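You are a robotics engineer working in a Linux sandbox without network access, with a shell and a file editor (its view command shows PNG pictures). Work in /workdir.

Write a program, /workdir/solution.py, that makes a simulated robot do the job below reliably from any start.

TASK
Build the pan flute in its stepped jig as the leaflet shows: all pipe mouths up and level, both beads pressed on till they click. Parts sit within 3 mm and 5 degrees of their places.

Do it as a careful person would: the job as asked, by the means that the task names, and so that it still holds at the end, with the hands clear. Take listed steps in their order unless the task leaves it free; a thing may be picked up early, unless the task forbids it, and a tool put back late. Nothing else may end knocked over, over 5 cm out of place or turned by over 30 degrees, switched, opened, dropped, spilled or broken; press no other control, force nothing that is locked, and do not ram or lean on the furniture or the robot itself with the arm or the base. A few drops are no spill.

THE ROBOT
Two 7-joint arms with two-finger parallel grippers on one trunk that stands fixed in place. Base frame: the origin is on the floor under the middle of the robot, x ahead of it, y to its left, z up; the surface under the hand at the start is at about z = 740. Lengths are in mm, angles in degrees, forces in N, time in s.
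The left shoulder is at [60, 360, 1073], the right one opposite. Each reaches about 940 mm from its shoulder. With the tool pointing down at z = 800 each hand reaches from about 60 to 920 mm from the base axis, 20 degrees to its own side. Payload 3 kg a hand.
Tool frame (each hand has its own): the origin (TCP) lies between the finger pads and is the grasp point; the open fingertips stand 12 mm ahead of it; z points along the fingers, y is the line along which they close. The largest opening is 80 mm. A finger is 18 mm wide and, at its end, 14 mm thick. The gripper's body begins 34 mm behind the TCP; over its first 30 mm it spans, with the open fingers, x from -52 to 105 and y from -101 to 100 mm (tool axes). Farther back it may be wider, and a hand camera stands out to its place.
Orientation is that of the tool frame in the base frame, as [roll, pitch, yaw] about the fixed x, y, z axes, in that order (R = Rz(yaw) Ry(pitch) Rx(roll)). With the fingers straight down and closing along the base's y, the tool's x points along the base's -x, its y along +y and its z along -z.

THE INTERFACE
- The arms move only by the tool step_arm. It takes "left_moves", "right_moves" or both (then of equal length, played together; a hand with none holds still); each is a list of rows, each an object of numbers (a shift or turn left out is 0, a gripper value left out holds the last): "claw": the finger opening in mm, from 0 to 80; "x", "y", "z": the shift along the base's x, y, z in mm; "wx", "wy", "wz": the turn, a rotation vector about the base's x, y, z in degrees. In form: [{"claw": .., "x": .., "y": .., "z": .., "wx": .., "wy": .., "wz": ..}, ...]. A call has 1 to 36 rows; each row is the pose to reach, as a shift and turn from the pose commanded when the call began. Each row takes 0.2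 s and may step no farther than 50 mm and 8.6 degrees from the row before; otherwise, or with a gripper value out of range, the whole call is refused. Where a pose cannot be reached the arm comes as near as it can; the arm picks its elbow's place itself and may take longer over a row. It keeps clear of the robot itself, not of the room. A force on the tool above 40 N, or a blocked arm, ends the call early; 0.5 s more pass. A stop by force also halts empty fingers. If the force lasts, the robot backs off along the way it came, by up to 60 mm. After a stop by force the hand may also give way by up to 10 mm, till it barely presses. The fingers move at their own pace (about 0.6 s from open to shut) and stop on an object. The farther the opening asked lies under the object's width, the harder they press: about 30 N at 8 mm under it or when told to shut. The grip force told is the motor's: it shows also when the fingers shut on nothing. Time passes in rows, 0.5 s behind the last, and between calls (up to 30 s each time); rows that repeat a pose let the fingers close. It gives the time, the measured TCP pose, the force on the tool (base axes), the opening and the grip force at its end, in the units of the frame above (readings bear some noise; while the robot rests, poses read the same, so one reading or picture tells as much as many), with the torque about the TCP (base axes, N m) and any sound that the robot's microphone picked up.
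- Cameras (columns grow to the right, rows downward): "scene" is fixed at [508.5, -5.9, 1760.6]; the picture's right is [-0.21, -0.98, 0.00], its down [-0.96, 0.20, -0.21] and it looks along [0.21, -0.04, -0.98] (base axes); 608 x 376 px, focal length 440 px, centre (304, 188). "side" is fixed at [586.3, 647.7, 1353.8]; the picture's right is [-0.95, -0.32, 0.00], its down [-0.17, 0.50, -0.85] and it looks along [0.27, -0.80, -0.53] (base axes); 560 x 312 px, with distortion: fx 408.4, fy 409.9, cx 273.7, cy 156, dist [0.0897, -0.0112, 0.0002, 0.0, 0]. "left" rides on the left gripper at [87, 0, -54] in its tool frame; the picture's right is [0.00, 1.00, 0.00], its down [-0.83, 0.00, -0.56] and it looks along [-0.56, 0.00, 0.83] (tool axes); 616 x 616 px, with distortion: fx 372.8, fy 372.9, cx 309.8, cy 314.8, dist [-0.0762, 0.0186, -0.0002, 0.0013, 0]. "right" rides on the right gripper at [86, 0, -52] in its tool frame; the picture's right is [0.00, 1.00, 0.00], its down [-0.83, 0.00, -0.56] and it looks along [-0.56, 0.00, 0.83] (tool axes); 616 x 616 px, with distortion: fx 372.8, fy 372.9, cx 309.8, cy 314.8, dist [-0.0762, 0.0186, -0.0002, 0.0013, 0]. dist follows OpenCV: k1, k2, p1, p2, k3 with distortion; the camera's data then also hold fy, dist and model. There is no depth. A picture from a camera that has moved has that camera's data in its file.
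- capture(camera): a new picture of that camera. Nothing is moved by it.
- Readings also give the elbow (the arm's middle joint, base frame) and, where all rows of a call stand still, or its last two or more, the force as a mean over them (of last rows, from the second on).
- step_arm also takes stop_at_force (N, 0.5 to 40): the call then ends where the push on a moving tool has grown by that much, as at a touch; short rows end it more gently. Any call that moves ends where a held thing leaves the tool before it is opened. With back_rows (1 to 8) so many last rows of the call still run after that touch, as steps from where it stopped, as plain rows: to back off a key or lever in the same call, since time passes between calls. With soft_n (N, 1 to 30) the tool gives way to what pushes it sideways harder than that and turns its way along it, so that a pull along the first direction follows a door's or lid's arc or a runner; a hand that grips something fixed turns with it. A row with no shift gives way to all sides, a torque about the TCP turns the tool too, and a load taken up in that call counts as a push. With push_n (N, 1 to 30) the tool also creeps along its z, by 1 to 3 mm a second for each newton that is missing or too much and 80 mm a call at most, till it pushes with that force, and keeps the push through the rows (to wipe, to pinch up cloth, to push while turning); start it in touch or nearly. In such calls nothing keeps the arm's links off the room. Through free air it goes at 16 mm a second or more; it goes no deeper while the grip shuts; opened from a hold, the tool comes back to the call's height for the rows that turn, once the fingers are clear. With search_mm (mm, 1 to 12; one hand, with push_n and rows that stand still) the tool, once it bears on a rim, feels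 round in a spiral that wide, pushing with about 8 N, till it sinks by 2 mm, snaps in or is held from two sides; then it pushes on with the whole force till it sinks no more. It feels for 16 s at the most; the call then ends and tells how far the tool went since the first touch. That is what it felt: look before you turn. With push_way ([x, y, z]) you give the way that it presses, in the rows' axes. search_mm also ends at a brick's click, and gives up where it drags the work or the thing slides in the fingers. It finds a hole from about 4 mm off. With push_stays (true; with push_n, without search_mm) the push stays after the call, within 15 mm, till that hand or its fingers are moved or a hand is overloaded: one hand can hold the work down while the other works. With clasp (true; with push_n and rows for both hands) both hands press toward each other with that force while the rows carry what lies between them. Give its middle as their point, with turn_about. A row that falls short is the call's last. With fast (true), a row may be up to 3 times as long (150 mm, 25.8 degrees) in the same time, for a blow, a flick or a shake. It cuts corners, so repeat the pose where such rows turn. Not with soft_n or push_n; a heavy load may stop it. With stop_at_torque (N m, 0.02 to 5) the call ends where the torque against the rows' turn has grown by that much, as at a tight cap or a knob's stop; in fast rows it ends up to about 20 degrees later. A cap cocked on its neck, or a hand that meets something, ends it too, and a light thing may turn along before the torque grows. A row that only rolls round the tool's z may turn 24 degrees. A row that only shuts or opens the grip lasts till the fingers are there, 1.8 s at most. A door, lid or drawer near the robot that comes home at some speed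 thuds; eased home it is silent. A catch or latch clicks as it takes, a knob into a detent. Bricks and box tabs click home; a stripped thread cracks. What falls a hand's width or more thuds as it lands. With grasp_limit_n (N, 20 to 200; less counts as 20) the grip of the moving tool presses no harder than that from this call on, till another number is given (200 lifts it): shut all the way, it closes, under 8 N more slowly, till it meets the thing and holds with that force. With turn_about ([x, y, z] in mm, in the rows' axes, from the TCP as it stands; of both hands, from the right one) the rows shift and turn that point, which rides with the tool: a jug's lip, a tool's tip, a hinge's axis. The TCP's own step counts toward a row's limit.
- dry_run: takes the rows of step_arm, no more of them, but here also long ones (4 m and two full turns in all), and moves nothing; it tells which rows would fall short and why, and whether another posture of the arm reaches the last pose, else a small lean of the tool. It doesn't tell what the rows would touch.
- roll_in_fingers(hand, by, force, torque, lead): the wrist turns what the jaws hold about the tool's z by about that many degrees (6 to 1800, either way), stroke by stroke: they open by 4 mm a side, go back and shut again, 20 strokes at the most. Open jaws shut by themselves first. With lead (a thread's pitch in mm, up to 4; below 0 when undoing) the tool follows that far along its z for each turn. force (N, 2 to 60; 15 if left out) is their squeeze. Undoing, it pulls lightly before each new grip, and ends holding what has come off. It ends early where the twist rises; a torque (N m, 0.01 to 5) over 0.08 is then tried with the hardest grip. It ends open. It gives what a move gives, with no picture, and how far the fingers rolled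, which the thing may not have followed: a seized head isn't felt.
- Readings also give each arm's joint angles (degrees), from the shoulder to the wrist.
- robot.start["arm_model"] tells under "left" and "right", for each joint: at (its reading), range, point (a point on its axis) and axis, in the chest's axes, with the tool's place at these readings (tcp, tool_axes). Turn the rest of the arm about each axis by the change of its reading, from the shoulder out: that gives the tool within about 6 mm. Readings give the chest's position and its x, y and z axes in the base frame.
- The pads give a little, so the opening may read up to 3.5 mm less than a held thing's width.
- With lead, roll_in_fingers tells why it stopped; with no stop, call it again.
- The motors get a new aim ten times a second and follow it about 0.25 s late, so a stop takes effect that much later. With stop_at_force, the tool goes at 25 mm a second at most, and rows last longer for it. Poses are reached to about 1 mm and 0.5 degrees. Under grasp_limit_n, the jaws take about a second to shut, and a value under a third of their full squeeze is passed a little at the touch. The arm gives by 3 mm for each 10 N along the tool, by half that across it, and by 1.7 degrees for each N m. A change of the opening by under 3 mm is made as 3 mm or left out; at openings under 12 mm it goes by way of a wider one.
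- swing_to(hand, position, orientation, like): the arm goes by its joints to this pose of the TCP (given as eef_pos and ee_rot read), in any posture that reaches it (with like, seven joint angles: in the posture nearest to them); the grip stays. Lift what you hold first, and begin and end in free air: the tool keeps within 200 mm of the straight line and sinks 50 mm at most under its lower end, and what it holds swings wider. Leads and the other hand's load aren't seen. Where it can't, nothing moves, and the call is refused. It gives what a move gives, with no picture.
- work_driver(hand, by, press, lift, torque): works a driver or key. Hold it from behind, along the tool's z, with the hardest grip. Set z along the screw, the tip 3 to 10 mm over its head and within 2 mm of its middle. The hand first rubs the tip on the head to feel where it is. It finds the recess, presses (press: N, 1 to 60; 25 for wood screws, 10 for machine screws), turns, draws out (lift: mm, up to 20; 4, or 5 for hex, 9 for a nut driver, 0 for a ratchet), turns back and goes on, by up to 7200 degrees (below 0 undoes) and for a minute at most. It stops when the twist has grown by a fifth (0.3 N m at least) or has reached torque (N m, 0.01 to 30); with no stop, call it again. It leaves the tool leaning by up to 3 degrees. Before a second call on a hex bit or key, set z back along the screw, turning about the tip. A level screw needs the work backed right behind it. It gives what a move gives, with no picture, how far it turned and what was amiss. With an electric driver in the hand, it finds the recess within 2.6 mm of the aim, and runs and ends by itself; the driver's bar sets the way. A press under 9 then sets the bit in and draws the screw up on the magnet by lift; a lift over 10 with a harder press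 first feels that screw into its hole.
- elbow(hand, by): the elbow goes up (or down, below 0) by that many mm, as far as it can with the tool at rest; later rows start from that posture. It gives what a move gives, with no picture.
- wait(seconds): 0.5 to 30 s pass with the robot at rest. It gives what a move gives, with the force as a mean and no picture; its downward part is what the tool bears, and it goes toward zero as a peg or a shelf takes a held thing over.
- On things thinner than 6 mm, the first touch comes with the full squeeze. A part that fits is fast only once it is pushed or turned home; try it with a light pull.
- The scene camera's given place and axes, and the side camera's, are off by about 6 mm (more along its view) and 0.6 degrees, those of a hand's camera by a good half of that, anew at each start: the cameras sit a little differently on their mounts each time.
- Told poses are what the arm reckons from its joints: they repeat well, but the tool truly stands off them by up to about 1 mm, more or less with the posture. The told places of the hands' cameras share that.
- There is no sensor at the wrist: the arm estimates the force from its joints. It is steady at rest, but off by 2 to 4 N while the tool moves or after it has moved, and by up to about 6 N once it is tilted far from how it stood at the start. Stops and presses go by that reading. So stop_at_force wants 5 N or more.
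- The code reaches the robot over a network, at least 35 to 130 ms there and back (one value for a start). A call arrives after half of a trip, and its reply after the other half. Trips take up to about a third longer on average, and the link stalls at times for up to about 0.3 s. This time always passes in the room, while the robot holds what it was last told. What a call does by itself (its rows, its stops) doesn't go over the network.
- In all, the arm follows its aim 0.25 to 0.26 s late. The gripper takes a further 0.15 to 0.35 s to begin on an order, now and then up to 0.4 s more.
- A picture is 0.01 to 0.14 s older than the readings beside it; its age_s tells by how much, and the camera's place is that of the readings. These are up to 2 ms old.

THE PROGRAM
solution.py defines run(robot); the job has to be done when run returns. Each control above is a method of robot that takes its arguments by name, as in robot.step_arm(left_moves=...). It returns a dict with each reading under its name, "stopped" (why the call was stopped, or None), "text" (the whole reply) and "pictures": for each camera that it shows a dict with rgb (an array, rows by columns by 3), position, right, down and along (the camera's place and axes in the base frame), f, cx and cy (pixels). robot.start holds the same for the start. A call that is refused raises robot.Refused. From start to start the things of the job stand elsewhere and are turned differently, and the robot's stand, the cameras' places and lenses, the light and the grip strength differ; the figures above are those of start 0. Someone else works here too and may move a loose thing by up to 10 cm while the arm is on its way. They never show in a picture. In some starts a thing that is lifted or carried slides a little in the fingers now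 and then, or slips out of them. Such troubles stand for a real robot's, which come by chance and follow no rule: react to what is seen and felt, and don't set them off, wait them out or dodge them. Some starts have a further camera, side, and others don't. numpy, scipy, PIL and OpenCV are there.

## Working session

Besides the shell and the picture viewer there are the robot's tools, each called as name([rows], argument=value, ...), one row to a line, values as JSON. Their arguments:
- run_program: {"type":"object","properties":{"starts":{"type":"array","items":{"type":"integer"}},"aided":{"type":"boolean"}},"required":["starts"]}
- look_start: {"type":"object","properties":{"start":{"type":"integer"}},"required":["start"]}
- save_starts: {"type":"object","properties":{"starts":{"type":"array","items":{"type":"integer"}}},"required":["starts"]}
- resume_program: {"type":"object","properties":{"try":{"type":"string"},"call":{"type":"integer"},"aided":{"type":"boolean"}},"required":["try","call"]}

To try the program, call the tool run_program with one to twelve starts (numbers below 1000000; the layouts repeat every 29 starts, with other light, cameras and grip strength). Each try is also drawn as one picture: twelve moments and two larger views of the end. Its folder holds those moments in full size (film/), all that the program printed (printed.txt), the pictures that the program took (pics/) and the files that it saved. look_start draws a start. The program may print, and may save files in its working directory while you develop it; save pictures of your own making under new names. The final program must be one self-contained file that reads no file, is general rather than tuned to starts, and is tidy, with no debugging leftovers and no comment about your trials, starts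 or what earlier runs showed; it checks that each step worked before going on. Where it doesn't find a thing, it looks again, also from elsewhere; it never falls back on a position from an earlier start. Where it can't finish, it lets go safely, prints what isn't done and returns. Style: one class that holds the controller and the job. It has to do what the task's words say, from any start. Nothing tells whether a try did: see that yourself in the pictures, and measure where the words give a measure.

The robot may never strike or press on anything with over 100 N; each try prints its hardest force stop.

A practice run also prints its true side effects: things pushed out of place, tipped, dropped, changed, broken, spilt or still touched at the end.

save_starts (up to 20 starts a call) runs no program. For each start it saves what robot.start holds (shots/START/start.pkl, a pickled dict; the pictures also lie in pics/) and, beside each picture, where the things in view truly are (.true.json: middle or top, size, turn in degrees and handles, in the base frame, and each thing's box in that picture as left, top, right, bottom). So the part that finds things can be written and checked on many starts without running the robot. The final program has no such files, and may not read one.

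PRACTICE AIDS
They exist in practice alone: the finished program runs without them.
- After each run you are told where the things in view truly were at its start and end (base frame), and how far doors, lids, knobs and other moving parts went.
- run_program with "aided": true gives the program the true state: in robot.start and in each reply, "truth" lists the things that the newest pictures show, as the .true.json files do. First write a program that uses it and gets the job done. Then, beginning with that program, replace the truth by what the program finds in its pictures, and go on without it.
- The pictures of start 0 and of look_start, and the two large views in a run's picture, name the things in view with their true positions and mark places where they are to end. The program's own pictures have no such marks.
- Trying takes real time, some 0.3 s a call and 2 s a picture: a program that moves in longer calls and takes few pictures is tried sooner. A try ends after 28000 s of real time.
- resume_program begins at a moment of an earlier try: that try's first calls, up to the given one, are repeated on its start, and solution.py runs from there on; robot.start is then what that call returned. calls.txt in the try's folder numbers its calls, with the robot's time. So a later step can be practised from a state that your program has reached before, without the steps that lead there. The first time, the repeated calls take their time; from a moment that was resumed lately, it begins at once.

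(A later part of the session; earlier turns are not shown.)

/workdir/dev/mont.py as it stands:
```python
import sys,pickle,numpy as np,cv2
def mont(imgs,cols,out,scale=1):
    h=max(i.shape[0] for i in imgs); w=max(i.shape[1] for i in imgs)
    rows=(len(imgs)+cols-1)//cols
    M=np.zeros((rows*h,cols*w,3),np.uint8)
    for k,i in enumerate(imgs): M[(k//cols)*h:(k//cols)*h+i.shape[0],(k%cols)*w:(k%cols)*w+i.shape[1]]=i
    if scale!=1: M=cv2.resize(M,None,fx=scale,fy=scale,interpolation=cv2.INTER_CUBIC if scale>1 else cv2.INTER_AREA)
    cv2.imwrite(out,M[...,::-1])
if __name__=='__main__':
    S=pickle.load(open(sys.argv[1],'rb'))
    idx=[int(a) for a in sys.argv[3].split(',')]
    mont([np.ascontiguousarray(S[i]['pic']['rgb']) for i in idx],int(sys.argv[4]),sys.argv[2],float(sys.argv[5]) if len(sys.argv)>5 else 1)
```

```bash
cd /workdir; sed -n 331,790p dev/src/70_job.py
```

```text
    def effort(self, part, pose, built=True, bound=HARD):
        """The cost of taking a part at this pose with a plain hold; for a bead, by default, once all else is built."""
        solids = self.solids(part) if not built or part.kind != 'bead' else self.solids(*self.parts) + [
            s for other in self.parts if other.kind != 'bead' for s in moved(other.shape.solids, self.seat_of(other))]
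        holds = [hold for hold in part.holds if hold.cost < 2 + 1.1 * (part.kind == 'pipe')]
        picks = (grounded(part, pose) @ part.turns @ np.array([hold.pose for hold in holds])[:, None]).reshape(-1, 4, 4)
        costs = np.repeat([hold.cost for hold in holds], len(part.turns)) + slant(picks)
        return min(cheapest(arm, picks, costs, holds[0].width + SPARE, solids, [HOVER * UP], bound)[0]
                   for arm in self.arms)

    def plan_push(self, arms, part, point, height, way):
        """The best hand and pose to push the part along the way, with the shut fingers or the foot of a held pipe
        starting at this height over the point. Gives None if there is none."""
        axes = np.array([tool_axes(yaw, tilt) for yaw in range(0, 360, 15) for tilt in range(-40, 41, 8)])
        best = SimpleNamespace(cost=np.inf, arm=None)
        for arm in arms:
            load, solids = self.load(arm), self.solids(part, arm.held)
            tip, pusher = (arm.grip @ shift(z=6), load) if arm.held else (shift(z=12) @ turn('x', 180), hand_skin(0)[0])
            tools = frame(point) @ axes @ frame(-tip[:3, 3])
            tools[:, 2, 3] = height - (axes[:, 2, :3] @ pusher.T).min(1)
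            eyes = (tools @ arm.camera)[:, :3, 3] + way + (HOVER - 20) * UP
            costs = slant(tools) + (lean(tools @ tip) / 16) ** 2 + arm.parked
            costs += 4 * hidden(solids, eyes, middle(part) + way)
            askew = abs((unit(way) @ tools[:, :3, :2]).prod(1))
            costs += norm(tools[:, :3, 0] - arm.aim[:3, 0], axis=1) + 4 * askew * (not arm.held)
            gap = round(self.gap(arm)) if arm.held else 0
            cost, k = cheapest(arm, tools, costs, gap, solids, [(HOVER - 20) * UP, way], best.cost, load)
            if k is not None:
                best = SimpleNamespace(cost=cost, arm=arm, tool=tools[k], way=way)
        return best if best.arm else None

    def plan_topple(self, bar, pose):
        """The push that lays a bar on its underside, if it lies on its side and has room to fall."""
        for side in (-1,) if bar is self.parts[0] else (-1, 1):
            way, centre = side * unit(pose[:3, 2] * (1, 1, 0)), middle(bar, pose)
            fallen = shift(*(centre + 24 * way)[:2], TABLE) @ turn('z', heading(pose))
            points = place(fallen, skin(bar.shape.solids, 5.0))
            if gap_to(self.solids(bar), points) > 4 and self.on_table(points):
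                push = self.plan_push(self.hands(), bar, centre - 29 * way, centre[2] + 5, 42 * way + 6 * UP)
                if push:
                    return push
        return None

    def plan_stroke(self, arm, part, pose, move):
        """The push that makes the move with the part at this pose; it also tells the pose after. Or None."""
        way, across, solids = unit(move.step), unit(np.cross(UP, move.step)), self.solids(part, arm.held)
        behind = move.touch - place(pose, skin(part.shape.solids, 4.0))
        rear = (behind @ way)[abs(behind @ across) < 10].max()
        radius, aside = (8, 4 * (part.kind != 'bead')) if arm.held else (11.5, 7)
        floors = [z for z in TABLE + np.array([0, PLATE, RACK]) if z < move.touch[2] + 6 * (part.kind != 'bead')]
        for floor, run_up, sideways in product(floors, (RUN_UP, 3), (0, -aside, aside)):
            start, path = move.touch - (run_up + rear + radius) * way + sideways * across, move.step + run_up * way
            start[2] = floor + 3
            track = np.linspace(start, start + path, 4)[:, None] + ring(radius, 0, 16)
            if gap_to(solids, track.reshape(-1, 3), 3) > 2.6:
                after = outcome(part, pose, move, solids)
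                if after is None or not self.on_table(place(after, skin(part.shape.solids, 12.0)) + 10 * way):
                    return None
                plan = self.plan_push([arm], part, start, start[2], path)
                return plan and SimpleNamespace(arm=arm, tool=shift(z=-1.2) @ plan.tool, way=path, after=after)
        return None

    def plan_raking(self, arm, part):
        """The poses on a way along which this arm can push the part to where it is easy to take. For a bead it is
        the best way that touches nothing; for a long part, the first that is found toward open table."""
        long, remote = part.kind != 'bead', self.remoteness(self.solids(part, arm.held))
        best, bound, length = [], np.inf if long else HARD + 12, STROKE * (1.5 if long else 2)
        queue, visited = [(0, 0, 0, [grounded(part, part.pose)], None)], []
        while queue and len(visited) < 200 and not (long and best):
            *_, path, move = heappop(queue)
            toll = 1.5 * len(path)
            if move:
                aim = move.motion @ path[-1]
                fresh = toll < bound and all(apart(part, aim, pose) > 0.47 * length for pose in visited)
                plan = fresh and self.plan_stroke(arm, part, path[-1], move)
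                if not plan or not long and apart(part, aim, plan.after) > 1:
                    continue
                path = path + [plan.after]
                cost = toll + self.effort(part, plan.after, bound=min(bound - toll, HARD - 2))
                if cost < bound:
                    best, bound = path[1:], cost
            visited.append(path[-1])
            for k, onward in enumerate(moves(part, path[-1], length, heading(self.jig.pose))):
                to_go = remote[self.cells(spine(part, onward.motion @ path[-1]))].mean() / 3 * long
                heappush(queue, (len(path) + to_go, len(visited), k, path, onward))
        return best

    def cells(self, points):
        """The indices of the points in the table's map."""
        cells = np.rint((points[:, :2] - self.ground[0, 0, :2]) / CELL).astype(int)
        return tuple(np.clip(cells, 0, len(self.bare) - 1).T)

    def on_table(self, points):
        return self.bare[self.cells(points)].all()

    def reach(self):
        """A map of how far the table is out of easy reach."""
        nearest = np.min([norm((self.ground - arm.points[0])[..., :2], axis=-1) for arm in self.arms], 0)
        return np.maximum(abs(nearest - 540) - 130, 0)

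    def remoteness(self, solids):
        """A map of how far it is, round the solids, to open table within easy reach."""
        roomy = self.bare & (self.reach() < 50) & (distance_to(solids, self.ground + 50 * UP) > 100)
        toll = CELL * np.where(self.bare & (distance_to(solids, self.ground + 8 * UP) > 6), 1, 8)
        far = np.where(roomy, 0, 1e4)
        for _ in range(150):
            far = np.minimum(far, cv2.erode(far, cv2.getStructuringElement(cv2.MORPH_CROSS, (3, 3))) + toll)
        return far

    def onward_cost(self, part, pose, bound):
        """The cost of the step that would follow if the part rested at this pose."""
        if lean(pose) < 30 and part.kind == 'bead':
            return self.effort(part, pose, bound=bound)
        if lean(pose) > 30 and part.kind == 'bar':
            plan = self.plan_topple(part, pose)
        else:
            goals = [self.seat_of(part)] + [upright(frame(middle(part, pose)))] * int(lean(pose) > 30)
            plan = self.plan(part, part.exact_holds, goals, part.entry, pose, bound)
        return plan.cost if plan else np.inf

    def free_places(self, part, stand):
        """Poses in which the part can rest so on bare table, and from which it is easy to go on."""
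        free = self.bare & (distance_to(self.solids(part), self.ground + 8 * UP) > 0)
        room = cv2.distanceTransform(free.astype(np.uint8), cv2.DIST_L2, 5) * CELL
        handy = -norm(self.ground - self.jig.pose[:3, 3], axis=-1) / 10 - self.reach() / 3
        yaws = heading(self.jig.pose) + np.arange(0, 360, 30 if part.kind == 'bar' or lean(stand) > 1 else 360)
        scores = []
        for yaw in yaws:
            cells = np.rint(place(turn('z', yaw) @ stand, skin(part.shape.solids, 20.0))[:, :2] / CELL).astype(int)
            least = np.min([np.roll(room, -cell, (0, 1)) for cell in np.unique(cells, axis=0)], 0)
            scores.append(np.where(least > 24, np.minimum(least, 70) + handy, -np.inf))
        scores, places, bound = np.array(scores), [], np.inf
        while np.isfinite(scores.max()) and len(places) < (20 if bound < np.inf else 60):
            k, i, j = np.unravel_index(scores.argmax(), scores.shape)
            scores[k, norm(self.ground - self.ground[i, j], axis=-1) < 60] = -np.inf
            pose = frame(self.ground[i, j]) @ turn('z', yaws[k]) @ stand
            places.append((self.onward_cost(part, pose, bound), pose))
            bound = min(bound, places[-1][0] + 2)
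        return np.array([pose for cost, pose in places if cost < bound])

    # ------------------------------------------------------------ handling

    def pick(self, part, plan):
        arm, width, planned = plan.arm, plan.hold.width, part.pose
        self.use(arm)
        part.misses.append(planned @ plan.approach)
        self.travel(arm, shift(z=HOVER) @ planned @ plan.approach, width + SPARE)
        if not self.confirm(part, self.look(arm)) or offset(part, part.pose, planned)[0] > 4:
            part.misses.pop()
            raise RuntimeError(f'the {part.name} is not where it was')
        part.lost = True
        self.descend(arm, part.pose @ plan.approach)
        self.confirm(part, self.look(arm), (1, 0.7, 0.4))
        self.set_gap(arm, 0)
        if not -4 < self.gap(arm) - width < 2.5:
            part.lost = True
            self.set_gap(arm, max(self.gap(arm), width) + SPARE)
            raise RuntimeError(f'the fingers missed the {part.name}')
        part.misses.pop()
        grip = plan.roll @ inverse(self.pose(arm)) @ part.pose
        arm.anchor = arm.grip = shift(y=-(grip @ plan.approach @ inverse(plan.roll))[1, 3]) @ grip
        arm.held, arm.width, arm.origin, part.lost = part, width, part.pose, False
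        points, solids = place(part.pose, skin(part.shape.solids, 4.0)), self.solids(part)
        self.rise(arm, next((z for z in np.arange(HOVER, 150, 10) if gap_to(solids, points + (z - 6) * UP) > 0), HOVER))
        self.look(arm)
        if offset(part, arm.grip, grip)[0] > 5 and distance_to(moved(part.shape.solids, arm.grip), 5 * UP) > 0:
            self.set_down(arm, arm.origin)
            raise RuntimeError(f'the {part.name} slid to the very fingertips')

    def release(self, arm):
        """Lets go, lifts the hand and gives a view from there."""
        arm.held = None
        self.set_gap(arm, arm.width + SPARE)
        self.rise(arm, HOVER)
        return self.look(arm)

    def set_down(self, arm, places):
        """Lowers the held part at one of the places till it touches the table, and lets go."""
        part = arm.held
        tools = (np.reshape(places, (-1, 1, 4, 4)) @ part.turns @ inverse(arm.grip)).reshape(-1, 4, 4)
        costs = slant(tools) + staleness(tools, part.misses) + norm(tools[:, :3, 0] - arm.aim[:3, 0], axis=1)
        _, best = cheapest(arm, shift(z=3) @ tools, costs, arm.width + SPARE, self.solids(part), [40 * UP])
        if best is None:
            raise RuntimeError(f'there is no place to set the {part.name} down')
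        part.misses.append(tools[best])
        goal = tools[best] @ arm.grip
        self.travel(arm, shift(z=40) @ tools[best])
        with suppress(RuntimeError):
            self.look(arm)
        self.glide(arm, shift(z=36) @ goal @ inverse(arm.grip), 10)
        if not self.rise(arm, -60, 2.5, stop_at_force=6):
            raise RuntimeError('there is no table under the hand')
        part.misses.pop()
        part.pose = goal
        view = self.release(arm)
        part.lost = lean(goal) > 1 or not self.confirm(part, view, (2.5, 0.7, 0.4))

    def move_aside(self, part):
        """Moves the part to a free place, as nearly upright as the hands can. Tells whether they can at all."""
        if not self.plan(part, part.holds, grounded(part, part.pose), 0):
            return False
        for stand in part.stands[:1 + (lean(part.pose) > 20)]:
            places = self.free_places(part, stand)
            plan = len(places) and self.plan(part, part.holds, places, 40)
            if plan:
                self.pick(part, plan)
                self.set_down(plan.arm, places)
                return True
        return False

    def push(self, plan):
        arm = plan.arm
        self.use(arm)
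        self.travel(arm, shift(z=HOVER - 20) @ plan.tool, None if arm.held else 0)
        self.descend(arm, plan.tool)
        self.glide(arm, frame(plan.way) @ plan.tool, 5, stop_at_force=10)
        self.glide(arm, frame(-4 * unit(plan.way)) @ arm.aim)
        self.rise(arm, HOVER - 20)

    def topple(self, part):
        """Pushes over a bar that lies on its side. Tells whether it could."""
        plan = part.kind == 'bar' and lean(part.pose) > 50 and self.plan_topple(part, part.pose)
        if plan:
            part.lost = True
            self.push(plan)
        return bool(plan)

    def nudge(self, arm, part, stop):
        """Pushes a part by one short stroke toward a pose and looks where it went. Tells whether this arm can."""
        far, way = apart(part, part.pose, stop), middle(part, stop) - middle(part)
        options = moves(part, part.pose, min(far, STROKE * (1 if part.kind == 'bead' else 1.5)), bearing(way))
        options.sort(key=lambda move: apart(part, move.motion @ part.pose, stop))
        plans = filter(None, (self.plan_stroke(arm, part, part.pose, move) for move in options[:8]))
        plan = min(plans, key=lambda other: apart(part, other.after, stop), default=None)
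        if not plan or apart(part, plan.after, stop) > far - 2:
            return False
        self.push(plan)
        part.pose, part.lost = plan.after, True
        if not self.follow(part, [self.look(arm)], 5):
            if not self.follow(part, self.view_of(arm, middle(part), 280, 0, -10, part), 9):
                self.seek(part)
        return True

    def follow(self, part, views, slack):
        """Measures a part that has been pushed. Tells whether it was found near where it should be."""
        if part.kind == 'bead':
            return any(self.confirm(part, view, (slack, 0.4, 0.1)) for view in views)
        return self.spot(part, views, middle(part), 6 * slack, 2.0, True)

    def rake(self, arm, part):
        """Pushes a part toward where it is easy to take. Tells whether this arm has moved it."""
        stops, strokes, plans = [], 0, 0
        while strokes < 40 and plans < 10 and (stops or self.effort(part, part.pose) > HARD - 2):
            if not stops:
                stops, plans = self.plan_raking(arm, part), plans + 1
            if not stops:
                break
            distances = np.array([apart(part, part.pose, stop) for stop in stops])
            if distances[0] < (4 if len(stops) == 1 else 9) or distances.argmin() > 0:
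                stops.pop(0)
            elif distances[0] < 45 and self.nudge(arm, part, stops[0]):
                strokes += 1
            else:
                stops = []
        return strokes > 0

    def rake_with_pipe(self, part):
        """Borrows the longest other pipe to rake the part out, then seats that pipe. Tells whether that was done."""
        pegged, upper, pipe = self.parts[0], self.parts[-3], self.parts[1 + (part is self.parts[1])]
        if pipe.lost or not pegged.done or self.effort(part, part.pose) < HARD - 2:
            return False
        pipe.entry = (upper if upper.done else pegged).seat[2, 3] + BAR + 10 - pipe.seat[2, 3]
        outward = min((middle(part) - arm.points[0] for arm in self.arms), key=norm)
        site = upright(frame(middle(part))) @ turn('z', bearing(outward))
        goals = [site @ shift(beyond, 0, 10) @ turn('y', -leaning) for beyond, leaning in ((45, 0), (30, 15), (0, 30))]
        plan = next(filter(None, (self.plan(pipe, pipe.high_holds, goal, pipe.entry) for goal in goals)), None)
        if not plan:
            return False
        before, pipe.done = part.pose, False
        self.pick(pipe, plan)
        self.attempt(self.rake, plan.arm, part)
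        if plan.arm.held:
            self.seat(plan.arm)
        part.lost = True
        return apart(part, part.pose, before) > 5

    def press_home(self, arm, bead, clicks):
        """Pushes down on a bead, harder step by step, till there has been a click."""
        for force in (18, 24, 30):
            if self.clicks == clicks:
                self.play(arm, [arm.aim] * 4, push_n=force, push_way=[0, 0, -1])
        bead.clicked = self.clicks > clicks

    def seat(self, arm):
        """Carries the held part to the jig, lowers it into its place and lets go."""
        part, solids, clicks = arm.held, self.solids(arm.held), self.clicks
        tools = self.seat_of(part) @ part.turns @ inverse(arm.grip)
        _, best = cheapest(arm, shift(z=1) @ tools, slant(tools), arm.width + SPARE - 1, solids, [part.entry * UP])
        if best is None:
            raise RuntimeError(f'the hand cannot seat the {part.name} with this grip')
        beside = np.array([frame(y * self.jig.pose[:3, 1] + (part.entry + 6) * UP) @ tools[best] for y in (-32, 32, 0)])
        self.travel(arm, beside[cheapest(arm, beside, np.array([0, 0, 5.0]), arm.width, solids)[1] or 0])
        views = []
        for attempt in range(3):
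            for height in (part.entry + 4, part.entry - 3):
                views = views[:1] + [self.look(arm)]
                self.sight_jig(arm, views)
                goal = self.seat_of(part) @ part.turns[best] @ inverse(arm.grip)
                if goal[2, 3] + height > arm.aim[2, 3] + 2:
                    self.rise(arm, goal[2, 3] + height - arm.aim[2, 3])
                self.glide(arm, shift(z=height) @ goal, 10)
            self.glide(arm, shift(z=-4) @ goal, 4, stop_at_force=16)
            self.look(arm)
            if attempt and part.kind != 'pipe' and not self.seated(part):
                self.play(arm, [arm.aim] * 3, push_n=14, search_mm=4, push_way=[0, 0, -1])
                self.look(arm)
            if self.seated(part):
                break
            self.glide(arm, shift(z=part.entry + 4) @ goal, 10)
        else:
            raise RuntimeError(f'the {part.name} does not go into its place')
        if part.kind == 'bead':
            self.press_home(arm, part, clicks)
        self.check_seat(arm, part, self.release(arm))
        part.clicked = self.clicks > clicks

    def check_seat(self, arm, part, view):
        part.pose = self.seat_of(part)
        self.sight_jig(arm, [view])
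        part.pose = self.seat_of(part)
        part.lost = (not self.confirm(part, view, (1.2, 1.2, 1.0)) or not self.seated(part)
                     or wrong_way_round([view], part, part.pose, self.solids(part)))

    def press(self, bead):
        """Presses a bead that sits on its peg with the shut fingertips."""
        top, clicks = place(self.seat_of(bead), (0, 0, BEAD)), self.clicks
        plan = self.plan_push(self.hands(), bead, top, top[2] + 10, -10 * UP)
        if not plan:
            raise RuntimeError(f'no hand can press the {bead.name}')
        self.use(plan.arm)
        self.travel(plan.arm, shift(z=HOVER - 20) @ plan.tool, 0)
        self.descend(plan.arm, plan.tool)
        self.rise(plan.arm, -20, 2.5, stop_at_force=10)
        self.press_home(plan.arm, bead, clicks)
        home = self.pose(plan.arm)[2, 3] < plan.tool[2, 3] - 9.5
        self.rise(plan.arm, HOVER)
        bead.clicked = self.clicks > clicks or home
        self.check_seat(plan.arm, bead, self.look(plan.arm))

    # ------------------------------------------------------------ the job

    def attempt(self, step, *arguments):
        """Runs a step and tells whether it went well. If not, notes why and lifts the hands clear."""
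        try:
            step(*arguments)
            return True
        except (RuntimeError, self.robot.Refused) as trouble:
            self.trouble = trouble
        for arm in self.arms:
            with suppress(RuntimeError, self.robot.Refused):
                if self.pose(arm)[2, 3] < TABLE + 200:
                    self.rise(arm, max(HOVER, arm.held.entry + 10) if arm.held else HOVER)
        return False

    def free_bead(self, bead):
        """Moves a bead beforehand if the flute would be in the way of taking it, or notes that it is shut in."""
        late = self.effort(bead, bead.pose)
        if not (late > EASY and self.effort(bead, bead.pose, built=False) < late - 2 and self.move_aside(bead)):
            bead.shut_in = late > HARD

    def empty_hand(self, arm):
        """Sets the held part down: on a free place, or where it came from, or else on what is under the hand."""
        for stand in arm.held.stands + [None]:
            if arm.held:
                places = arm.origin if stand is None else self.free_places(arm.held, stand)
                if len(places):
                    self.attempt(self.set_down, arm, places)
        if arm.held:
            self.rise(arm, TABLE - self.pose(arm)[2, 3], 5, stop_at_force=6)
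            arm.held.lost = True
            self.release(arm)

    def advance(self, part):
        """Takes the next step toward having the part in its place."""
        if self.hands()[0].held:
            self.empty_hand(self.hands()[0])
        elif part.lost:
            self.seek(part)
        elif not self.seated(part):
            self.fetch(part)
        elif part.kind == 'bead' and not part.clicked:
            self.press(part)
        else:
            part.pose, part.done = self.seat_of(part), True

    def fetch(self, part):
        """Seats the part, or else brings it into a better position. On its way a pipe rakes out shut-in beads."""
        shut_in = [bead for bead in self.parts if part.kind == 'pipe' and bead.shut_in and not bead.lost]
        plan = (shut_in and self.plan(part, part.high_holds, self.seat_of(part), part.entry)
                or self.plan(part, part.exact_holds, self.seat_of(part), part.entry))
        if plan:
            self.pick(part, plan)
            for bead in shut_in:
                self.rake(plan.arm, bead)
                bead.shut_in = self.effort(bead, bead.pose) > HARD
            self.seat(plan.arm)
        elif not (self.topple(part) or self.move_aside(part) or any(self.rake(arm, part) for arm in self.hands())
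                  or self.rake_with_pipe(part)):
            part.lost = True
            self.seek(part)
            raise RuntimeError(f'no hand can take the {part.name} from where it lies')

    def install(self, parts):
        """Works through the leaflet's steps. Within a step, a part that makes much trouble waits for the others."""
        while undone := [part for part in parts if not part.done]:
            part = min(undone, key=lambda other: (other.step, other.toil // 10))
            if part.toil >= 30:
                return False
            part.toil += 1 if self.attempt(self.advance, part) else 4
        return True

    def build(self):
        if not any(self.attempt(self.survey, rank) for rank in (0, 0, 1, 2)):
            return
        for part in self.parts:
            if part.lost:
                self.attempt(self.seek, part)
        for part in self.parts:
            if part.kind == 'bead' and not part.lost:
                self.attempt(self.free_bead, part)
        first, second = self.parts[-2:]
        if self.install(self.parts[:-2]):
            if not (first.lost or second.lost) and (first.pose - second.pose)[:3, 3] @ self.jig.pose[:3, 0] > 0:
                first.seat, second.seat = second.seat, first.seat
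            self.install(self.parts)

    def finish(self):
        """Leaves the hands empty and clear, and tells what is not done."""
        for arm in self.hands():
            if arm.held:
                self.attempt(self.empty_hand, arm)
            self.attempt(self.park, arm)
        undone = [part.name for part in self.parts if not part.done]
        print(f"Not in place: {', '.join(undone)} ({self.trouble})." if undone else 'The pan flute is built.')


def run(robot):
    builder = FluteBuilder(robot)
    try:
        builder.build()
    finally:
        builder.finish()
```

```bash
cd /workdir; sed -n 52,95p dev/src/70_job.py; cat dev/hook.py; cat dev/lv.py dev/ck.py dev/show.py dev/exp.py; ls runs | tail -30
```

```text
        return away < 2.5 and angle < 4

    def possible(self, part, pose, slack):
        """Tells whether the part can rest at this pose: on something, but not in the table, a fixture or its like."""
        if not part.kind:
            return all(norm((pose - leaflet.pose)[:3, 3]) > 250 for leaflet in self.leaflets) or part is self.rack
        points = place(pose, skin(part.shape.solids, 12.0))
        height = points[:, 2].min() - TABLE
        under = points[points[:, 2] < TABLE + height + 4] - (slack + 2) * UP
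        fixtures = self.solids(*self.parts, self.rack if part.kind == 'pipe' else None)
        twins = self.solids(self.jig, self.rack, part, *(other for other in self.parts if other.kind != part.kind))
        return (height > -slack and (height < slack + 2 or gap_to(self.solids(part, *self.parts[-2:]), under) < -1)
                and gap_to(fixtures, points) > -slack - 6 * (part.kind == 'pipe')
                and gap_to(twins, spine(part, pose)) > 2)

    def hands(self):
        """The arms, the one that is at work first."""
        return sorted(self.arms, key=lambda arm: (arm.parked, not arm.calibrated))

    # ------------------------------------------------------------ moving

    def play(self, arm, poses, claw=None, **options):
        """Runs the tool through the poses, one a row. With a force among the options, tells whether it was stopped."""
        for first in range(0, len(poses), 36):
            rows, batch = [], poses[first:first + 36]
            for pose in batch:
                twist = np.r_[pose[:3, 3] - arm.aim[:3, 3], to_twist(pose @ inverse(arm.aim))[3:]]
                rows.append(dict(zip(('x', 'y', 'z', 'wx', 'wy', 'wz'), twist.tolist())))
            if claw is not None:
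                rows[0]['claw'] = float(claw)
            self.readings = self.listen(self.robot.step_arm(**{f'{arm.name}_moves': rows}, **options))
            stopped, part = self.readings['stopped'], arm.held
            astray = stopped or 'push_n' in options or norm((self.pose(arm) - batch[-1])[:3, 3]) > 2.5
            arm.aim = self.pose(arm) if astray else batch[-1]
            if part:
                part.pose = self.pose(arm) @ arm.grip
                if self.gap(arm) < arm.width - 4.5 or 'left the tool' in str(stopped):
                    arm.held, part.lost = None, True
                    raise RuntimeError(f'the {part.name} slipped out of the fingers')
            if stopped and not options:
                raise RuntimeError(stopped)
            if stopped:
                return True
        return False
"""Development logging, wrapped round the clean program."""
import numpy as np; np.set_printoptions(suppress=True)
import pickle, time, os, functools, traceback, numpy as np, cv2
def install(G):
    B=G['FluteBuilder']; LOG=[]; t0=time.time(); VIEWS=[]; G['VIEWS']=VIEWS
    f=open('log.txt','a')
    def log(*a):
        print(f'[{time.time()-t0:5.0f}]',*a,file=f,flush=True)
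    G['log']=log
    tw=lambda T:np.array2string(G['to_twist'](T),precision=2,suppress_small=True,max_line_width=200)
    G['tw']=tw
    play=B.play
    def play2(self,arm,poses,claw=None,**o):
        try:
            F=G.get('FAULTS',{}); f=arm.held and F.get(arm.held.name)
            if f and not o and claw is None and len(poses)>1:
                f[0]-=1
                if f[0]<0:
                    del F[arm.held.name]; k=max(1,int(len(poses)*f[1])); play(self,arm,poses[:k]); poses=poses[k-1:]
                    for c in (arm.width+5,0): self.robot.step_arm(**{arm.name+'_moves':[dict(claw=float(c))]*3})
                    print('DROPPED',arm.held.name,'at',self.pose(arm)[:3,3].round(),'t',self.readings['clock']); log('DROPPED',arm.held.name)
            r=play(self,arm,poses,claw,**o)
        except RuntimeError as ex:
            R=self.readings; h=arm.name; log(f'  play! {h[0]} n={len(poses)} t={R["clock"]} at',self.pose(arm)[:3,3].round(1),'F',R[h+'_wrist_force'],'gap',R[h+'_finger_gap'],{k:v for k,v in R.items() if not k.startswith(('left','right','chest')) and k not in('text','pictures','clock','truth')}); raise
        R=self.readings; h=arm.name; p=self.pose(arm); g=poses[-1]
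        e=np.r_[p[:3,3]-g[:3,3],G['to_twist'](p@G['inverse'](g))[3:]]
        txt=R['text'].split('clock')[0].strip().replace('\n',' ')
        extra={k:v for k,v in R.items() if not k.startswith(('left','right','chest')) and k not in('text','stopped','pictures','clock','truth')}
        log(f'  play {h[0]} n={len(poses)} claw={claw} {o or ""} t={R["clock"]} at',p[:3,3].round(1),'err',e.round(1),'F',R[h+'_wrist_force'],'gap',R[h+'_finger_gap'],R[h+'_finger_force'],'q',np.round(R[h+'_joint angles']).astype(int),txt[:300],extra or '')
        return r
    B.play=play2
    look=B.look; inspect=B.inspect
    def note(self,arm,v):
        if hasattr(v,'id'): return
        v.id=len(VIEWS)
        VIEWS.append(dict(rgb=v.rgb.astype(np.uint8),told=v.told,pose=v.pose,focal=v.focal,centre=v.centre,dist=v.dist,arm=arm.name,tool=self.pose(arm),gap=self.gap(arm),held=arm.held and arm.held.name,grip=arm.grip,truth=getattr(self.robot,'truth',None),
            things={t.name:t.pose for t in [self.jig,self.rack]+self.parts}))
        log(f'  look #{v.id}')
    def look2(self,arm):
        v=look(self,arm); note(self,arm,v); return v
    def inspect2(self,arm,v):
        note(self,arm,v); return inspect(self,arm,v)
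    B.look=look2; B.inspect=inspect2
    fit=G['fit']; QUIET=[]; spot=B.spot
    def spot2(self,thing,views,*a):
        QUIET.append(1)
        try: r=spot(self,thing,views,*a)
        finally: QUIET.pop()
        if r: G['fit'](views,thing.shape,thing.pose,np.full(6,.01),self.solids(thing)); log('    lean',round(G['lean'](thing.pose)))
        return r
    B.spot=spot2
    def fit2(views,shape,guess,spread,others=(),pivot=np.eye(4)):
        t=time.time(); r=fit(views,shape,guess,spread,others,pivot)
        name=getattr(shape,'name','whole')
        if QUIET: return r
        log(f'    fit {name} {[getattr(v,"id","s") for v in views]} sup {r.support:.2f} n {r.count} at',r.pose[:3,3].round(1),round(G['heading'](r.pose),1),'d',tw(G['inverse'](guess@pivot)@r.pose@pivot),f'{time.time()-t:.1f}s')
        for v in views:
            if hasattr(v,'id') and r.count:
                e=G['edge_evidence'](v,shape,r.pose,pivot,list(others),np.zeros(6))
                if e is not None: VIEWS[v.id].setdefault('fits',[]).append((name,r.pose,r.support,e.pixels.astype(np.float32),(e.strength*(abs(e.shifts)<1.2)).max(1)>.15))
        return r
    G['fit']=fit2
    def show(a):
        if isinstance(a,list) and len(a)>8 and hasattr(a[0],'rolls'): return f'{len(a)}holds'
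        if hasattr(a,'name'): return a.name
        if isinstance(a,np.ndarray): return str((a[:3,3] if a.shape==(4,4) else a).round(1)) if a.size<=16 else '[..]'
        if isinstance(a,(list,tuple)): return '['+','.join(show(x) for x in a[:8])+']'
        if hasattr(a,'id'): return f'#{a.id}'
        return str(a)[:60]
    skip=('play','listen','look','pose','gap','solids','glide','rise','set_gap','__init__','load','seat_of','seated','hands','on_table','plan_stroke','plan_push','effort','onward_cost','attempt','use','descend','advance','possible','cells','reach','remoteness')
    for n,m in list(vars(B).items()):
        if callable(m) and n not in skip and not isinstance(m,staticmethod):
            def w(self,*a,_m=m,_n=n,**k):
                if _n=='plan' and len(a)>4: return _m(self,*a,**k)
                log(_n,*[show(x) for x in a]); t=time.time()
                try: r=_m(self,*a,**k)
                except RuntimeError as e: log(_n,'RAISED',e); raise
                if r is not None: log(_n,'->',show(r),f'{time.time()-t:.1f}s')
                return r
            setattr(B,n,w)
    import types
    class Counting:
        def __init__(s,r,start,n): s.r=r; s.start=start; s.n=n; s.Refused=r.Refused
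        def __getattr__(s,k):
            m=getattr(s.r,k)
            def call(*a,**kw):
                s.n+=1; r=m(*a,**kw); s.truth=r.get('truth') if isinstance(r,dict) else None
                if k=='capture' and r.get('truth'): log('    TRUE',*[f"{t['name'][-4:]}{t['size'][2]:.0f}:{t['centre']}/{t.get('tilt')}".replace('.0','').replace(' ','') for t in r['truth'] if 'bead' in t['name'] or ('flute' in t['name'] and t.get('tilt'))])
                return r
            return call
    TK=('pose','done','lost','seat','misses','shut_in','clicked'); AK=('jig','mount','calibrated','parked','aim','grip','anchor','width','origin')
    def save(b,tag):
        st=dict(start=b.robot.start,n=b.robot.n,tag=tag,clock=b.readings['clock'],things=[{k:getattr(t,k) for k in TK if hasattr(t,k)} for t in [b.jig,b.rack]+b.parts],
                own={k:getattr(b,k) for k in ('ground','bare','clicks')},
                leaflets=[l.pose for l in b.leaflets],arms=[dict({k:getattr(a,k) for k in AK if hasattr(a,k)},held=a.held and a.held.name) for a in b.arms],readings={k:v for k,v in b.readings.items() if k!='pictures'})
        st['start']={k:v for k,v in st['start'].items()}
        st['start']['pictures']={k:dict(v,rgb=np.zeros((8,8,3),np.uint8)) for k,v in st['start']['pictures'].items()}
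        pickle.dump(st,open(f'ck_{b.robot.n:03d}.pkl','wb')); log('CHECKPOINT',b.robot.n,tag)
    for n in ('advance','seat','free_bead'):
        def w(self,*a,_m=getattr(B,n),_n=n):
            save(self,_n+' '+show(a[0])); return _m(self,*a)
        setattr(B,n,w)
    attempt=B.attempt
    def attempt2(self,step,*a):
        def st(*a):
            try: step(*a)
            except Exception as e:
                print(f'TROUBLE t={self.readings["clock"]:.0f} n={self.robot.n}',*[show(x) for x in a[:1]],':',e); log('TROUBLE',e); raise
        return attempt(self,st,*a)
    B.attempt=attempt2
    for n in ('seek','move_aside','topple','rake','rake_with_pipe','press','empty_hand'):
        def w(self,*a,_m=getattr(B,n),_n=n):
            t=self.readings['clock']; r=_m(self,*a)
            if r is not False: print(f'{_n} t={t:.0f}..{self.readings["clock"]:.0f}',*[show(x) for x in a])
            return r
        setattr(B,n,w)
    def restore(robot,st):
        b=B(Counting(robot,st['start'],st['n'])); b.readings=st['readings']; b.unseen=[]; vars(b).update(st['own'])
        for t,d in zip([b.jig,b.rack]+b.parts,st['things']): vars(t).update(d)
        for p in st['leaflets']:
            l=G['make_fixture']('leaflet',G['leaflet_shape'](),[0]); l.pose=p; l.lost=False; b.leaflets.append(l)
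        for a,d in zip(b.arms,st['arms']): vars(a).update(d); a.held=next((p for p in b.parts if p.name==d['held']),None)
        b.survey=lambda rank:None; b.tag=st['tag']
        if not b.tag.startswith('free_bead'): b.free_bead=lambda bead:None
        return b
    G['restore']=restore
    def run(robot):
        if robot.start['clock']>1: b=restore(robot,pickle.load(open('/workdir/runs/'+open('/workdir/dev/resume.txt').read().strip(),'rb')))
        else: b=B(Counting(robot,robot.start,0)); b.tag=''
        for t in [b.jig,b.rack]+b.parts: t.shape.name=t.name
        if os.path.exists('/workdir/dev/faults.txt'):
            rng=np.random.default_rng(int(abs(b.readings['left_eef_pos'][0])*10+abs(b.readings['right_eef_pos'][1])*1000))
            names=[p.name for p in b.parts]; pick=list(rng.choice(names[1:8],2,replace=False))+[rng.choice([names[0],names[8],names[9],names[10]])]
            G['FAULTS']={n:[int(rng.random()<.6),rng.uniform(.3,.9)] for n in pick}
        try:
            if os.path.exists('/workdir/dev/exp.py'): exec(open('/workdir/dev/exp.py').read(),G); G['experiment'](b)
            else:
                if b.tag.startswith('seat'): b.attempt(b.seat,b.hands()[0])
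                b.build(); b.finish()
        except Exception as e: print('CRASH',repr(e)); log(traceback.format_exc())
        for a in b.arms: log('mount',a.name,tw(a.mount))
        print('real',round(time.time()-t0),'clock',b.readings['clock'],'clicks',b.clicks,'leaflets',len(b.leaflets))
        pickle.dump(dict(views=VIEWS,mount={a.name:a.mount for a in b.arms},jig=b.jig.pose),open('views.pkl','wb'))
    return run
import sys,glob;sys.path.insert(0,'/workdir/dev')
from flute import *; from tl import *
import t_reach
def P(c,a,z=740): return shift(c[0],c[1],z)@turn('z',a)
def load(run,idx=None):
    D=pickle.load(open(f'/workdir/runs/{run}/views.pkl','rb')); V=[]
    for k,d in enumerate(D['views']):
        if idx is not None and k not in idx: continue
        A=d['pose'][:3,:3]
        v=make_view(dict(rgb=d['rgb'],position=d['pose'][:3,3],right=A[:,0],down=A[:,1],along=A[:,2],f=d['focal'][0],fy=d['focal'][1],cx=d['centre'][0],cy=d['centre'][1],dist=d['dist']))
        v.told=d['told']; v.pose=v.told@D['mount'][d['arm']]; v.d=d; v.id=k; v.tool=d['tool']
        v.solids=moved([Solid(s.pose,s.half+1,s.round) for s in hand_solids(d['gap'])[:7]],d['tool']); V.append(v)
    return D,V
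def true(s):
    th,pipes,rack,jig,leaf=t_reach.layout(s%29)
    g=lambda n:[P(t['centre'],t['yaw']) for t in th if n in t['name']]
    T={'jig':jig,'rack':rack,'pegged bar':g('pegged')[0],'upper bar':g('upper')[0],'first bead':g('bead')[0],'second bead':g('bead')[1]}
    for L,c in zip(PIPE_LENGTHS,PIPE_COLOURS): T[c+' pipe']=pipes[L]
    return T,leaf
def things():
    return [make_fixture('jig',jig_shape(),range(0,360,3)),make_fixture('rack',rack_shape(),range(0,180,3))]+make_parts()
import sys,glob,pickle,types; sys.path.insert(0,'/workdir/dev')
import numpy as np; np.set_printoptions(suppress=True,precision=2,linewidth=200)
import flute; from flute import *
def ck(path):
    st=pickle.load(open('/workdir/runs/'+path,'rb'))
    b=FluteBuilder(types.SimpleNamespace(start=st['start'],Refused=KeyError)); b.readings=st['readings']; b.unseen=[]; vars(b).update(st['own'])
    for t,d in zip([b.jig,b.rack]+b.parts,st['things']): vars(t).update(d)
    for p in st['leaflets']:
        l=make_fixture('leaflet',leaflet_shape(),[0]); l.pose=p; l.lost=False; b.leaflets.append(l)
    for a,d in zip(b.arms,st['arms']): vars(a).update(d); a.held=next((p for p in b.parts if p.name==d['held']),None)
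    return b
import sys,pickle,numpy as np,cv2
sys.path.insert(0,'/workdir/dev')
from mont import mont
def draw(v,k,sc=1,fits=True):
    im=cv2.resize(v['rgb'],None,fx=sc,fy=sc,interpolation=cv2.INTER_CUBIC) if sc!=1 else v['rgb'].copy()
    last={}
    for f in v.get('fits',[]): last[f[0]]=f
    for name,pose,sup,px,ok in (last.values() if fits else []):
        for p,g in zip(px,ok): cv2.circle(im,tuple(int(a) for a in ((p+.5)*sc-.5)*16),11,(0,255,0) if g else (255,0,0),-1,cv2.LINE_AA,4)
    cv2.putText(im,f"#{k} {v['arm'][0]}",(5,22),0,.7,(0,255,255),2)
    return im
if __name__=='__main__':
    D=pickle.load(open(f'/workdir/runs/{sys.argv[1]}/views.pkl','rb'))['views']
    idx=[]
    for a in sys.argv[2].split(','):
        idx+= list(range(int(a.split('-')[0]),min(int(a.split('-')[1])+1,len(D)))) if '-' in a else [int(a)]
    sc=float(sys.argv[4]) if len(sys.argv)>4 else 1
    mont([draw(D[i],i,max(sc,1),len(sys.argv)<6) for i in idx],int(sys.argv[3]),'/workdir/v/m.png',min(sc,1))
def experiment(b):
    b.readings=b.robot.r.start
    for a in b.arms: a.aim=b.pose(a)
    b.build(); b.finish()
027_start427
027_start428
027_start429
028_start325
029_start430
029_start431
029_start432
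029_start433
029_start434
029_start438
029_start447
029_start454
029_start457
029_start460
029_start467
029_start476
030_start500
030_start501
030_start502
030_start503
030_start504
030_start505
030_start506
030_start507
030_start508
030_start509
030_start510
030_start511
031_start506
032_start506
```

```bash
cd /workdir; cat runs/032_start506/printed.txt; grep -v "^\[ *[0-9]*\]   play" runs/032_start506/log.txt | cut -c1-170 | head -220; python dev/show.py 032_start506 5-20 4 0.6
```

```text
seek t=215..235 green pipe
rake t=256..417 right green pipe
rake_with_pipe t=235..433 green pipe
seek t=433..454 green pipe
TROUBLE t=492 n=234 green pipe : the green pipe is not in the fingers as it was
TROUBLE t=494 n=235 right : there is no place to set the green pipe down
empty_hand t=494..535 right
seek t=535..558 green pipe
The pan flute is built.
real 692 clock 755.1 clicks 2 leaflets 2
[    1] build
[    1] seek green pipe
[    1] view_of right [709.1  92.5 770. ] 340 -50 -20 jig
[    1] travel right [ 645.9  109.4 1012.2] 80
[    3]   look #0
[    3] view_of -> [#0] 2.5s
[    3] view_of right [709.1  92.5 770. ] 340 50 -20 jig
[    3] travel right [ 692.2   29.2 1012.2] 80
[    6]   look #1
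[    6] view_of -> [#1] 2.8s
[    6] spot green pipe [#0,#1] [709.1  92.5 740. ] 240 3.0 True
[   11]     fit green pipe [0, 1] sup 0.80 n 246 at [750.9 -42.3 746.2] 168.1 d [ 0. -0. -0.  0. -0. -0.] 0.0s
[   11]     lean 61
[   11] spot -> True 4.7s
[   11] view_of right [760.7   0.4 770.3] 220.0 74.94755854580566 10 green pipe
[   11] travel right [770.6 -37.2 898.4] 80
[   15]   look #2
[   15] view_of -> [#2] 4.1s
[   15] view_of right [760.7   0.4 770.3] 220.0 254.94755854580566 10 green pipe
[   15] travel right [718.   43.3 889.7] 80
[   19]   look #3
[   19] view_of -> [#3] 4.6s
[   19] spot green pipe [#2,#3,#1] [760.7   0.4 770.3] 24 2.0 True
[   22]     fit green pipe [2, 3, 1] sup 0.79 n 344 at [751.2 -42.5 745.9] 166.2 d [ 0. -0.  0. -0.  0. -0.] 0.0s
[   22]     lean 61
[   22] spot -> True 2.2s
[   22] install [pegged bar,red pipe,orange pipe,yellow pipe,green pipe,teal pipe,blue pipe,purple pipe]
[   22] CHECKPOINT 102 advance green pipe
[   22] fetch green pipe
[   22] plan green pipe 1080holds [ 815.2 -134.6  794.3] 61.0
[   23] topple green pipe
[   23] topple -> False 0.0s
[   23] move_aside green pipe
[   23] plan green pipe 1080holds [751.2 -42.5 747. ] 0
[   26] move_aside -> False 2.4s
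[   26] rake right green pipe
[   26] plan_raking right green pipe
[   26] plan_raking -> [] 0.2s
[   26] rake -> False 0.5s
[   26] rake left green pipe
[   27] plan_raking left green pipe
[   27] plan_raking -> [] 0.2s
[   27] rake -> False 0.5s
[   27] rake_with_pipe green pipe
[   27] plan red pipe 159holds [800.9 -20.4 750. ] 96.0
[   28] plan -> namespace(cost=np.float64(5.160962299831458), arm=namespace( 0.4s
[   28] pick red pipe namespace(cost=np.float64(5.160962299831458), arm=namespace(
[   28] park left
[   28] travel right [816.7 -68.3 949.7] 25
[   36]   look #4
[   36] confirm red pipe #4
[   36]     fit red pipe [4] sup 0.82 n 89 at [813.3 -71.3 759.5] -90.1 d [-1.96  0.38  0.17 -0.04  0.01  0.  ] 0.0s
[   36] confirm -> True 0.0s
[   39]   look #5
[   39] confirm red pipe #5 [1,0.7,0.4]
[   39]     fit red pipe [5] sup 0.88 n 82 at [813.4 -70.8 759.5] -90.1 d [-0.11  0.27 -0.06  0.17 -0.19 -0.  ] 0.0s
[   39] confirm -> True 0.0s
[   44] inspect right namespace(rgb=array([[[ 37.,  11.,   0.],
        [ 31.,   5
[   44]   look #6
[   44]     fit red pipe [6] sup 0.87 n 112 at [813.6 -71.2 854. ] -90.1 d [-0.18  0.66  0.12  0.46 -0.03 -0.1 ] 0.0s
[   44]     fit red pipe [6] sup 0.88 n 112 at [813.6 -71.2 854. ] -90.2 d [-0.33  0.67  0.22  0.49  0.03 -0.04] 0.0s
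[   44] rake right green pipe
[   44] plan_raking right green pipe
[   46] plan_raking -> [[728.4 -38.5 747.1],[722.1 -62.5 747.5],[716.  -86.  747.7],[ 710.  -108.8  747.9],[ 704.2 -131.   748. ],[ 698.5 -152.8  748. ],[ 676.7 -147.1  7
[   46] nudge right green pipe [728.4 -38.5 747.1]
[   47] push namespace(arm=namespace(name='right', at=array([  4.97,   1.
[   47] park left
[   47] travel right [783.3  -1.9 924.2] None
[   62] inspect right namespace(rgb=array([[[  0.,   0.,   0.],
        [  0.,   0
[   62]   look #7
[   62]     fit red pipe [7] sup 0.92 n 135 at [757.2   0.6 789.2] -85.1 d [-0.02  0.67  0.04  0.35  0.04 -0.07] 0.0s
[   62]     fit red pipe [7] sup 0.93 n 135 at [757.2   0.6 789.2] -85.2 d [-0.09  0.67  0.09  0.38  0.07 -0.01] 0.0s
[   62] follow green pipe [#7] 5
[   62] spot green pipe [#7] [738.9   0.7 768.7] 30 2.0 True
[   63]     fit green pipe [7] sup 0.88 n 93 at [746.2  42.3 794.9] -12.0 d [ 0.  0.  0. -0. -0. -0.] 0.0s
[   63]     lean 120
[   63] spot -> True 0.9s
[   63] follow -> True 1.0s
[   63] nudge -> True 17.1s
[   63] nudge right green pipe [722.1 -62.5 747.5]
[   64] nudge -> False 0.3s
[   64] plan_raking right green pipe
[   64] plan_raking -> [[740.8  35.8 790.5]] 0.2s
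[   64] nudge right green pipe [740.8  35.8 790.5]
[   65] push namespace(arm=namespace(name='right', at=array([  4.97,   1.
[   65] park left
[   65] travel right [761.   -1.9 912.1] None
[   79] inspect right namespace(rgb=array([[[ 11.,   2.,   0.],
        [ 14.,   1
[   79]   look #8
[   79]     fit red pipe [8] sup 0.93 n 135 at [734.4   0.3 777.3] -99.9 d [ 0.12  0.64 -0.09  0.2  -0.04 -0.02] 0.0s
[   79]     fit red pipe [8] sup 0.93 n 135 at [734.4   0.3 777.4] -99.9 d [ 0.28  0.64 -0.2   0.22 -0.11  0.03] 0.0s
[   79] follow green pipe [#8] 5
[   79] spot green pipe [#8] [718.3  -4.  768. ] 30 2.0 True
[   80]     fit green pipe [8] sup 0.92 n 100 at [725.   36.  794.1] -18.9 d [ 0. -0. -0.  0.  0.  0.] 0.0s
[   80]     lean 120
[   80] spot -> True 0.8s
[   80] follow -> True 0.8s
[   80] nudge -> True 15.5s
[   80] nudge right green pipe [740.8  35.8 790.5]
[   80] push namespace(arm=namespace(name='right', at=array([  4.97,   1.
[   80] park left
[   80] travel right [701.9  37.9 947. ] None
[   92] inspect right namespace(rgb=array([[[ 19.,   9.,   1.],
        [ 16.,   5
[   92]   look #9
[   92]     fit red pipe [9] sup 0.91 n 135 at [717.6  29.7 812.1] -100.0 d [-0.09  0.66  0.06  0.18  0.03 -0.02] 0.0s
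[   92]     fit red pipe [9] sup 0.92 n 133 at [717.6  29.7 812.1] -100.1 d [-0.28  0.67  0.19  0.21  0.12  0.04] 0.0s
[   92] follow green pipe [#9] 5
[   92] spot green pipe [#9] [718.4  -9.5 766.1] 30 2.0 True
[   93]     fit green pipe [9] sup 0.83 n 34 at [705.6 -45.8 748. ] 151.4 d [ 0. -0. -0.  0.  0. -0.] 0.0s
[   93]     lean 90
[   93] spot -> True 0.8s
[   93] follow -> True 0.8s
[   93] nudge -> True 13.6s
[   93] nudge right green pipe [740.8  35.8 790.5]
[   93] nudge -> False 0.2s
[   93] plan_raking right green pipe
[   94] plan_raking -> [[716.4 -62.2 747.9],[714.3 -65.1 747.9],[711.6 -71.1 747.9],[688.1 -70.1 747.9],[664.1 -68.5 747.8],[663.1 -73.  747.8]] 0.7s
[   94] nudge right green pipe [714.3 -65.1 747.9]
[   95] push namespace(arm=namespace(name='right', at=array([  4.97,   1.
[   95] park left
[   95] travel right [691.7 -23.3 912.1] None
[  107] inspect right namespace(rgb=array([[[  5.,   0.,   0.],
        [ 11.,   1
[  107]   look #10
[  107]     fit red pipe [10] sup 0.88 n 135 at [710.8 -36.8 776.4] -100.0 d [ 0.05  0.64 -0.02 -0.06 -0.02  0.05] 0.0s
[  107]     fit red pipe [10] sup 0.88 n 135 at [710.8 -36.8 776.4] -100.1 d [ 0.09  0.64 -0.05 -0.05 -0.04  0.11] 0.0s
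[  107] follow green pipe [#10] 5
[  107] spot green pipe [#10] [744.1 -20.4 747.9] 30 2.0 True
[  108]     fit green pipe [10] sup 0.79 n 72 at [722.4 -61.7 747.9] 156.4 d [ 0. -0.  0.  0.  0. -0.] 0.0s
[  108]     lean 74
[  108] spot -> True 0.9s
[  108] follow -> True 0.9s
[  108] nudge -> True 14.1s
[  108] nudge right green pipe [711.6 -71.1 747.9]
[  109] push namespace(arm=namespace(name='right', at=array([  4.97,   1.
[  109] park left
[  109] travel right [778.4   7.4 912. ] None
[  123] inspect right namespace(rgb=array([[[  4.,   0.,   0.],
        [  4.,   0
[  123]   look #11
[  123]     fit red pipe [11] sup 0.91 n 135 at [754.2  14.  776.1] -100.0 d [ 0.    0.63  0.04 -0.11  0.04  0.06] 0.0s
[  123]     fit red pipe [11] sup 0.91 n 135 at [754.2  14.  776.1] -100.0 d [-0.06  0.63  0.09 -0.09  0.07  0.12] 0.0s
[  123] follow green pipe [#11] 5
[  123] spot green pipe [#11] [731.5 -23.2 756.7] 30 2.0 True
[  124]     fit green pipe [11] sup 0.73 n 36 at [720.  -58.  760.3] 169.0 d [-0. -0. -0.  0. -0.  0.] 0.0s
[  124]     lean 98
[  124] spot -> True 0.8s
[  124] follow -> True 0.8s
[  124] nudge -> True 15.3s
[  124] nudge right green pipe [711.6 -71.1 747.9]
[  124] push namespace(arm=namespace(name='right', at=array([  4.97,   1.
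[  124] park left
[  124] travel right [755.6 -34.6 911.4] None
[  136] inspect right namespace(rgb=array([[[ 24.,  15.,   2.],
        [ 19.,  10
[  136]   look #12
[  136]     fit red pipe [12] sup 0.92 n 135 at [725.  -50.4 777. ] -99.8 d [-0.1   0.68  0.14 -0.18  0.06  0.09] 0.0s
[  136]     fit red pipe [12] sup 0.92 n 134 at [725.  -50.4 776.9] -99.8 d [-0.34  0.68  0.31 -0.16  0.17  0.15] 0.0s
[  136] follow green pipe [#12] 5
[  136] spot green pipe [#12] [719.4 -23.2 747.9] 30 2.0 True
[  138]     fit green pipe [12] sup 0.88 n 100 at [735.8  26.8 788.6] -22.7 d [ 0. -0. -0.  0.  0. -0.] 0.0s
[  138]     lean 117
[  138] spot -> True 1.0s
[  138] follow -> True 1.0s
[  138] nudge -> True 14.0s
[  138] nudge right green pipe [711.6 -71.1 747.9]
[  138] push namespace(arm=namespace(name='right', at=array([  4.97,   1.
[  138] park left
[  138] travel right [695.6 -20.6 911.4] None
[  152] inspect right namespace(rgb=array([[[  8.,   0.,   0.],
        [ 12.,   0
[  152]   look #13
[  152]     fit red pipe [13] sup 0.90 n 135 at [702.8 -47.4 777. ] -99.7 d [ 0.    0.61  0.09 -0.1   0.    0.06] 0.0s
[  152]     fit red pipe [13] sup 0.91 n 135 at [702.8 -47.4 777. ] -99.8 d [-0.03  0.62  0.11 -0.08  0.02  0.11] 0.0s
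[  152] follow green pipe [#13] 5
[  152] spot green pipe [#13] [728.8 -16.5 765.1] 30 2.0 True
[  153]     fit green pipe [13] sup 0.85 n 66 at [716.  -69.9 748.1] 158.8 d [ 0.  0.  0.  0.  0. -0.] 0.0s
[  153]     lean 90
[  153] spot -> True 1.1s
[  153] follow -> True 1.1s
[  153] nudge -> True 15.4s
[  153] nudge right green pipe [711.6 -71.1 747.9]
[  154] push namespace(arm=namespace(name='right', at=array([  4.97,   1.
[  154] park left
[  154] travel right [772.1   8.1 912.1] None
[  166] inspect right namespace(rgb=array([[[  4.,   0.,   0.],
        [  8.,   0
[  166]   look #14
[  166]     fit red pipe [14] sup 0.95 n 135 at [755.9  11.  776.5] -99.8 d [-0.03  0.65  0.1  -0.13  0.04  0.07] 0.0s
[  166]     fit red pipe [14] sup 0.96 n 134 at [756.   11.  776.4] -99.9 d [-0.15  0.65  0.18 -0.11  0.09  0.13] 0.0s
[  166] follow green pipe [#14] 5
[  166] spot green pipe [#14] [727.8 -23.4 748. ] 30 2.0 True
[  167]     fit green pipe [14] sup 0.61 n 67 at [719.6 -62.3 801.2] 167.5 d [-0. -0. -0.  0. -0. -0.] 0.0s
[  167]     lean 123
[  167] spot -> True 1.0s
[  167] follow -> True 1.0s
[  167] nudge -> True 14.2s
[  167] nudge right green pipe [711.6 -71.1 747.9]
[  168] nudge -> False 0.5s
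[  168] plan_raking right green pipe
[  168] plan_raking -> [[696.2 -63.  792.9]] 0.5s
[  168] nudge right green pipe [696.2 -63.  792.9]
[  169] push namespace(arm=namespace(name='right', at=array([  4.97,   1.
[  169] park left
[  169] travel right [762.6  -8.6 911.4] None
[  183] inspect right namespace(rgb=array([[[ 22.,  11.,   1.],
        [ 21.,  10
[  183]   look #15
[  183]     fit red pipe [15] sup 0.91 n 137 at [725.9 -22.  778.3] -99.7 d [ 0.05  0.55  0.07 -0.22 -0.    0.09] 0.0s
[  183]     fit red pipe [15] sup 0.92 n 135 at [725.9 -22.  778.3] -99.8 d [ 0.04  0.54  0.08 -0.21  0.    0.14] 0.0s
[  183] follow green pipe [#15] 5
[  183] spot green pipe [#15] [707.1 -19.9 770. ] 30 2.0 True
[  184]     fit green pipe [15] sup 0.85 n 89 at [731.4  23.6 748.8] -32.0 d [-0.  0.  0.  0. -0.  0.] 0.0s
[  184]     lean 90
[  184] spot -> True 1.0s
[  184] follow -> True 1.0s
```

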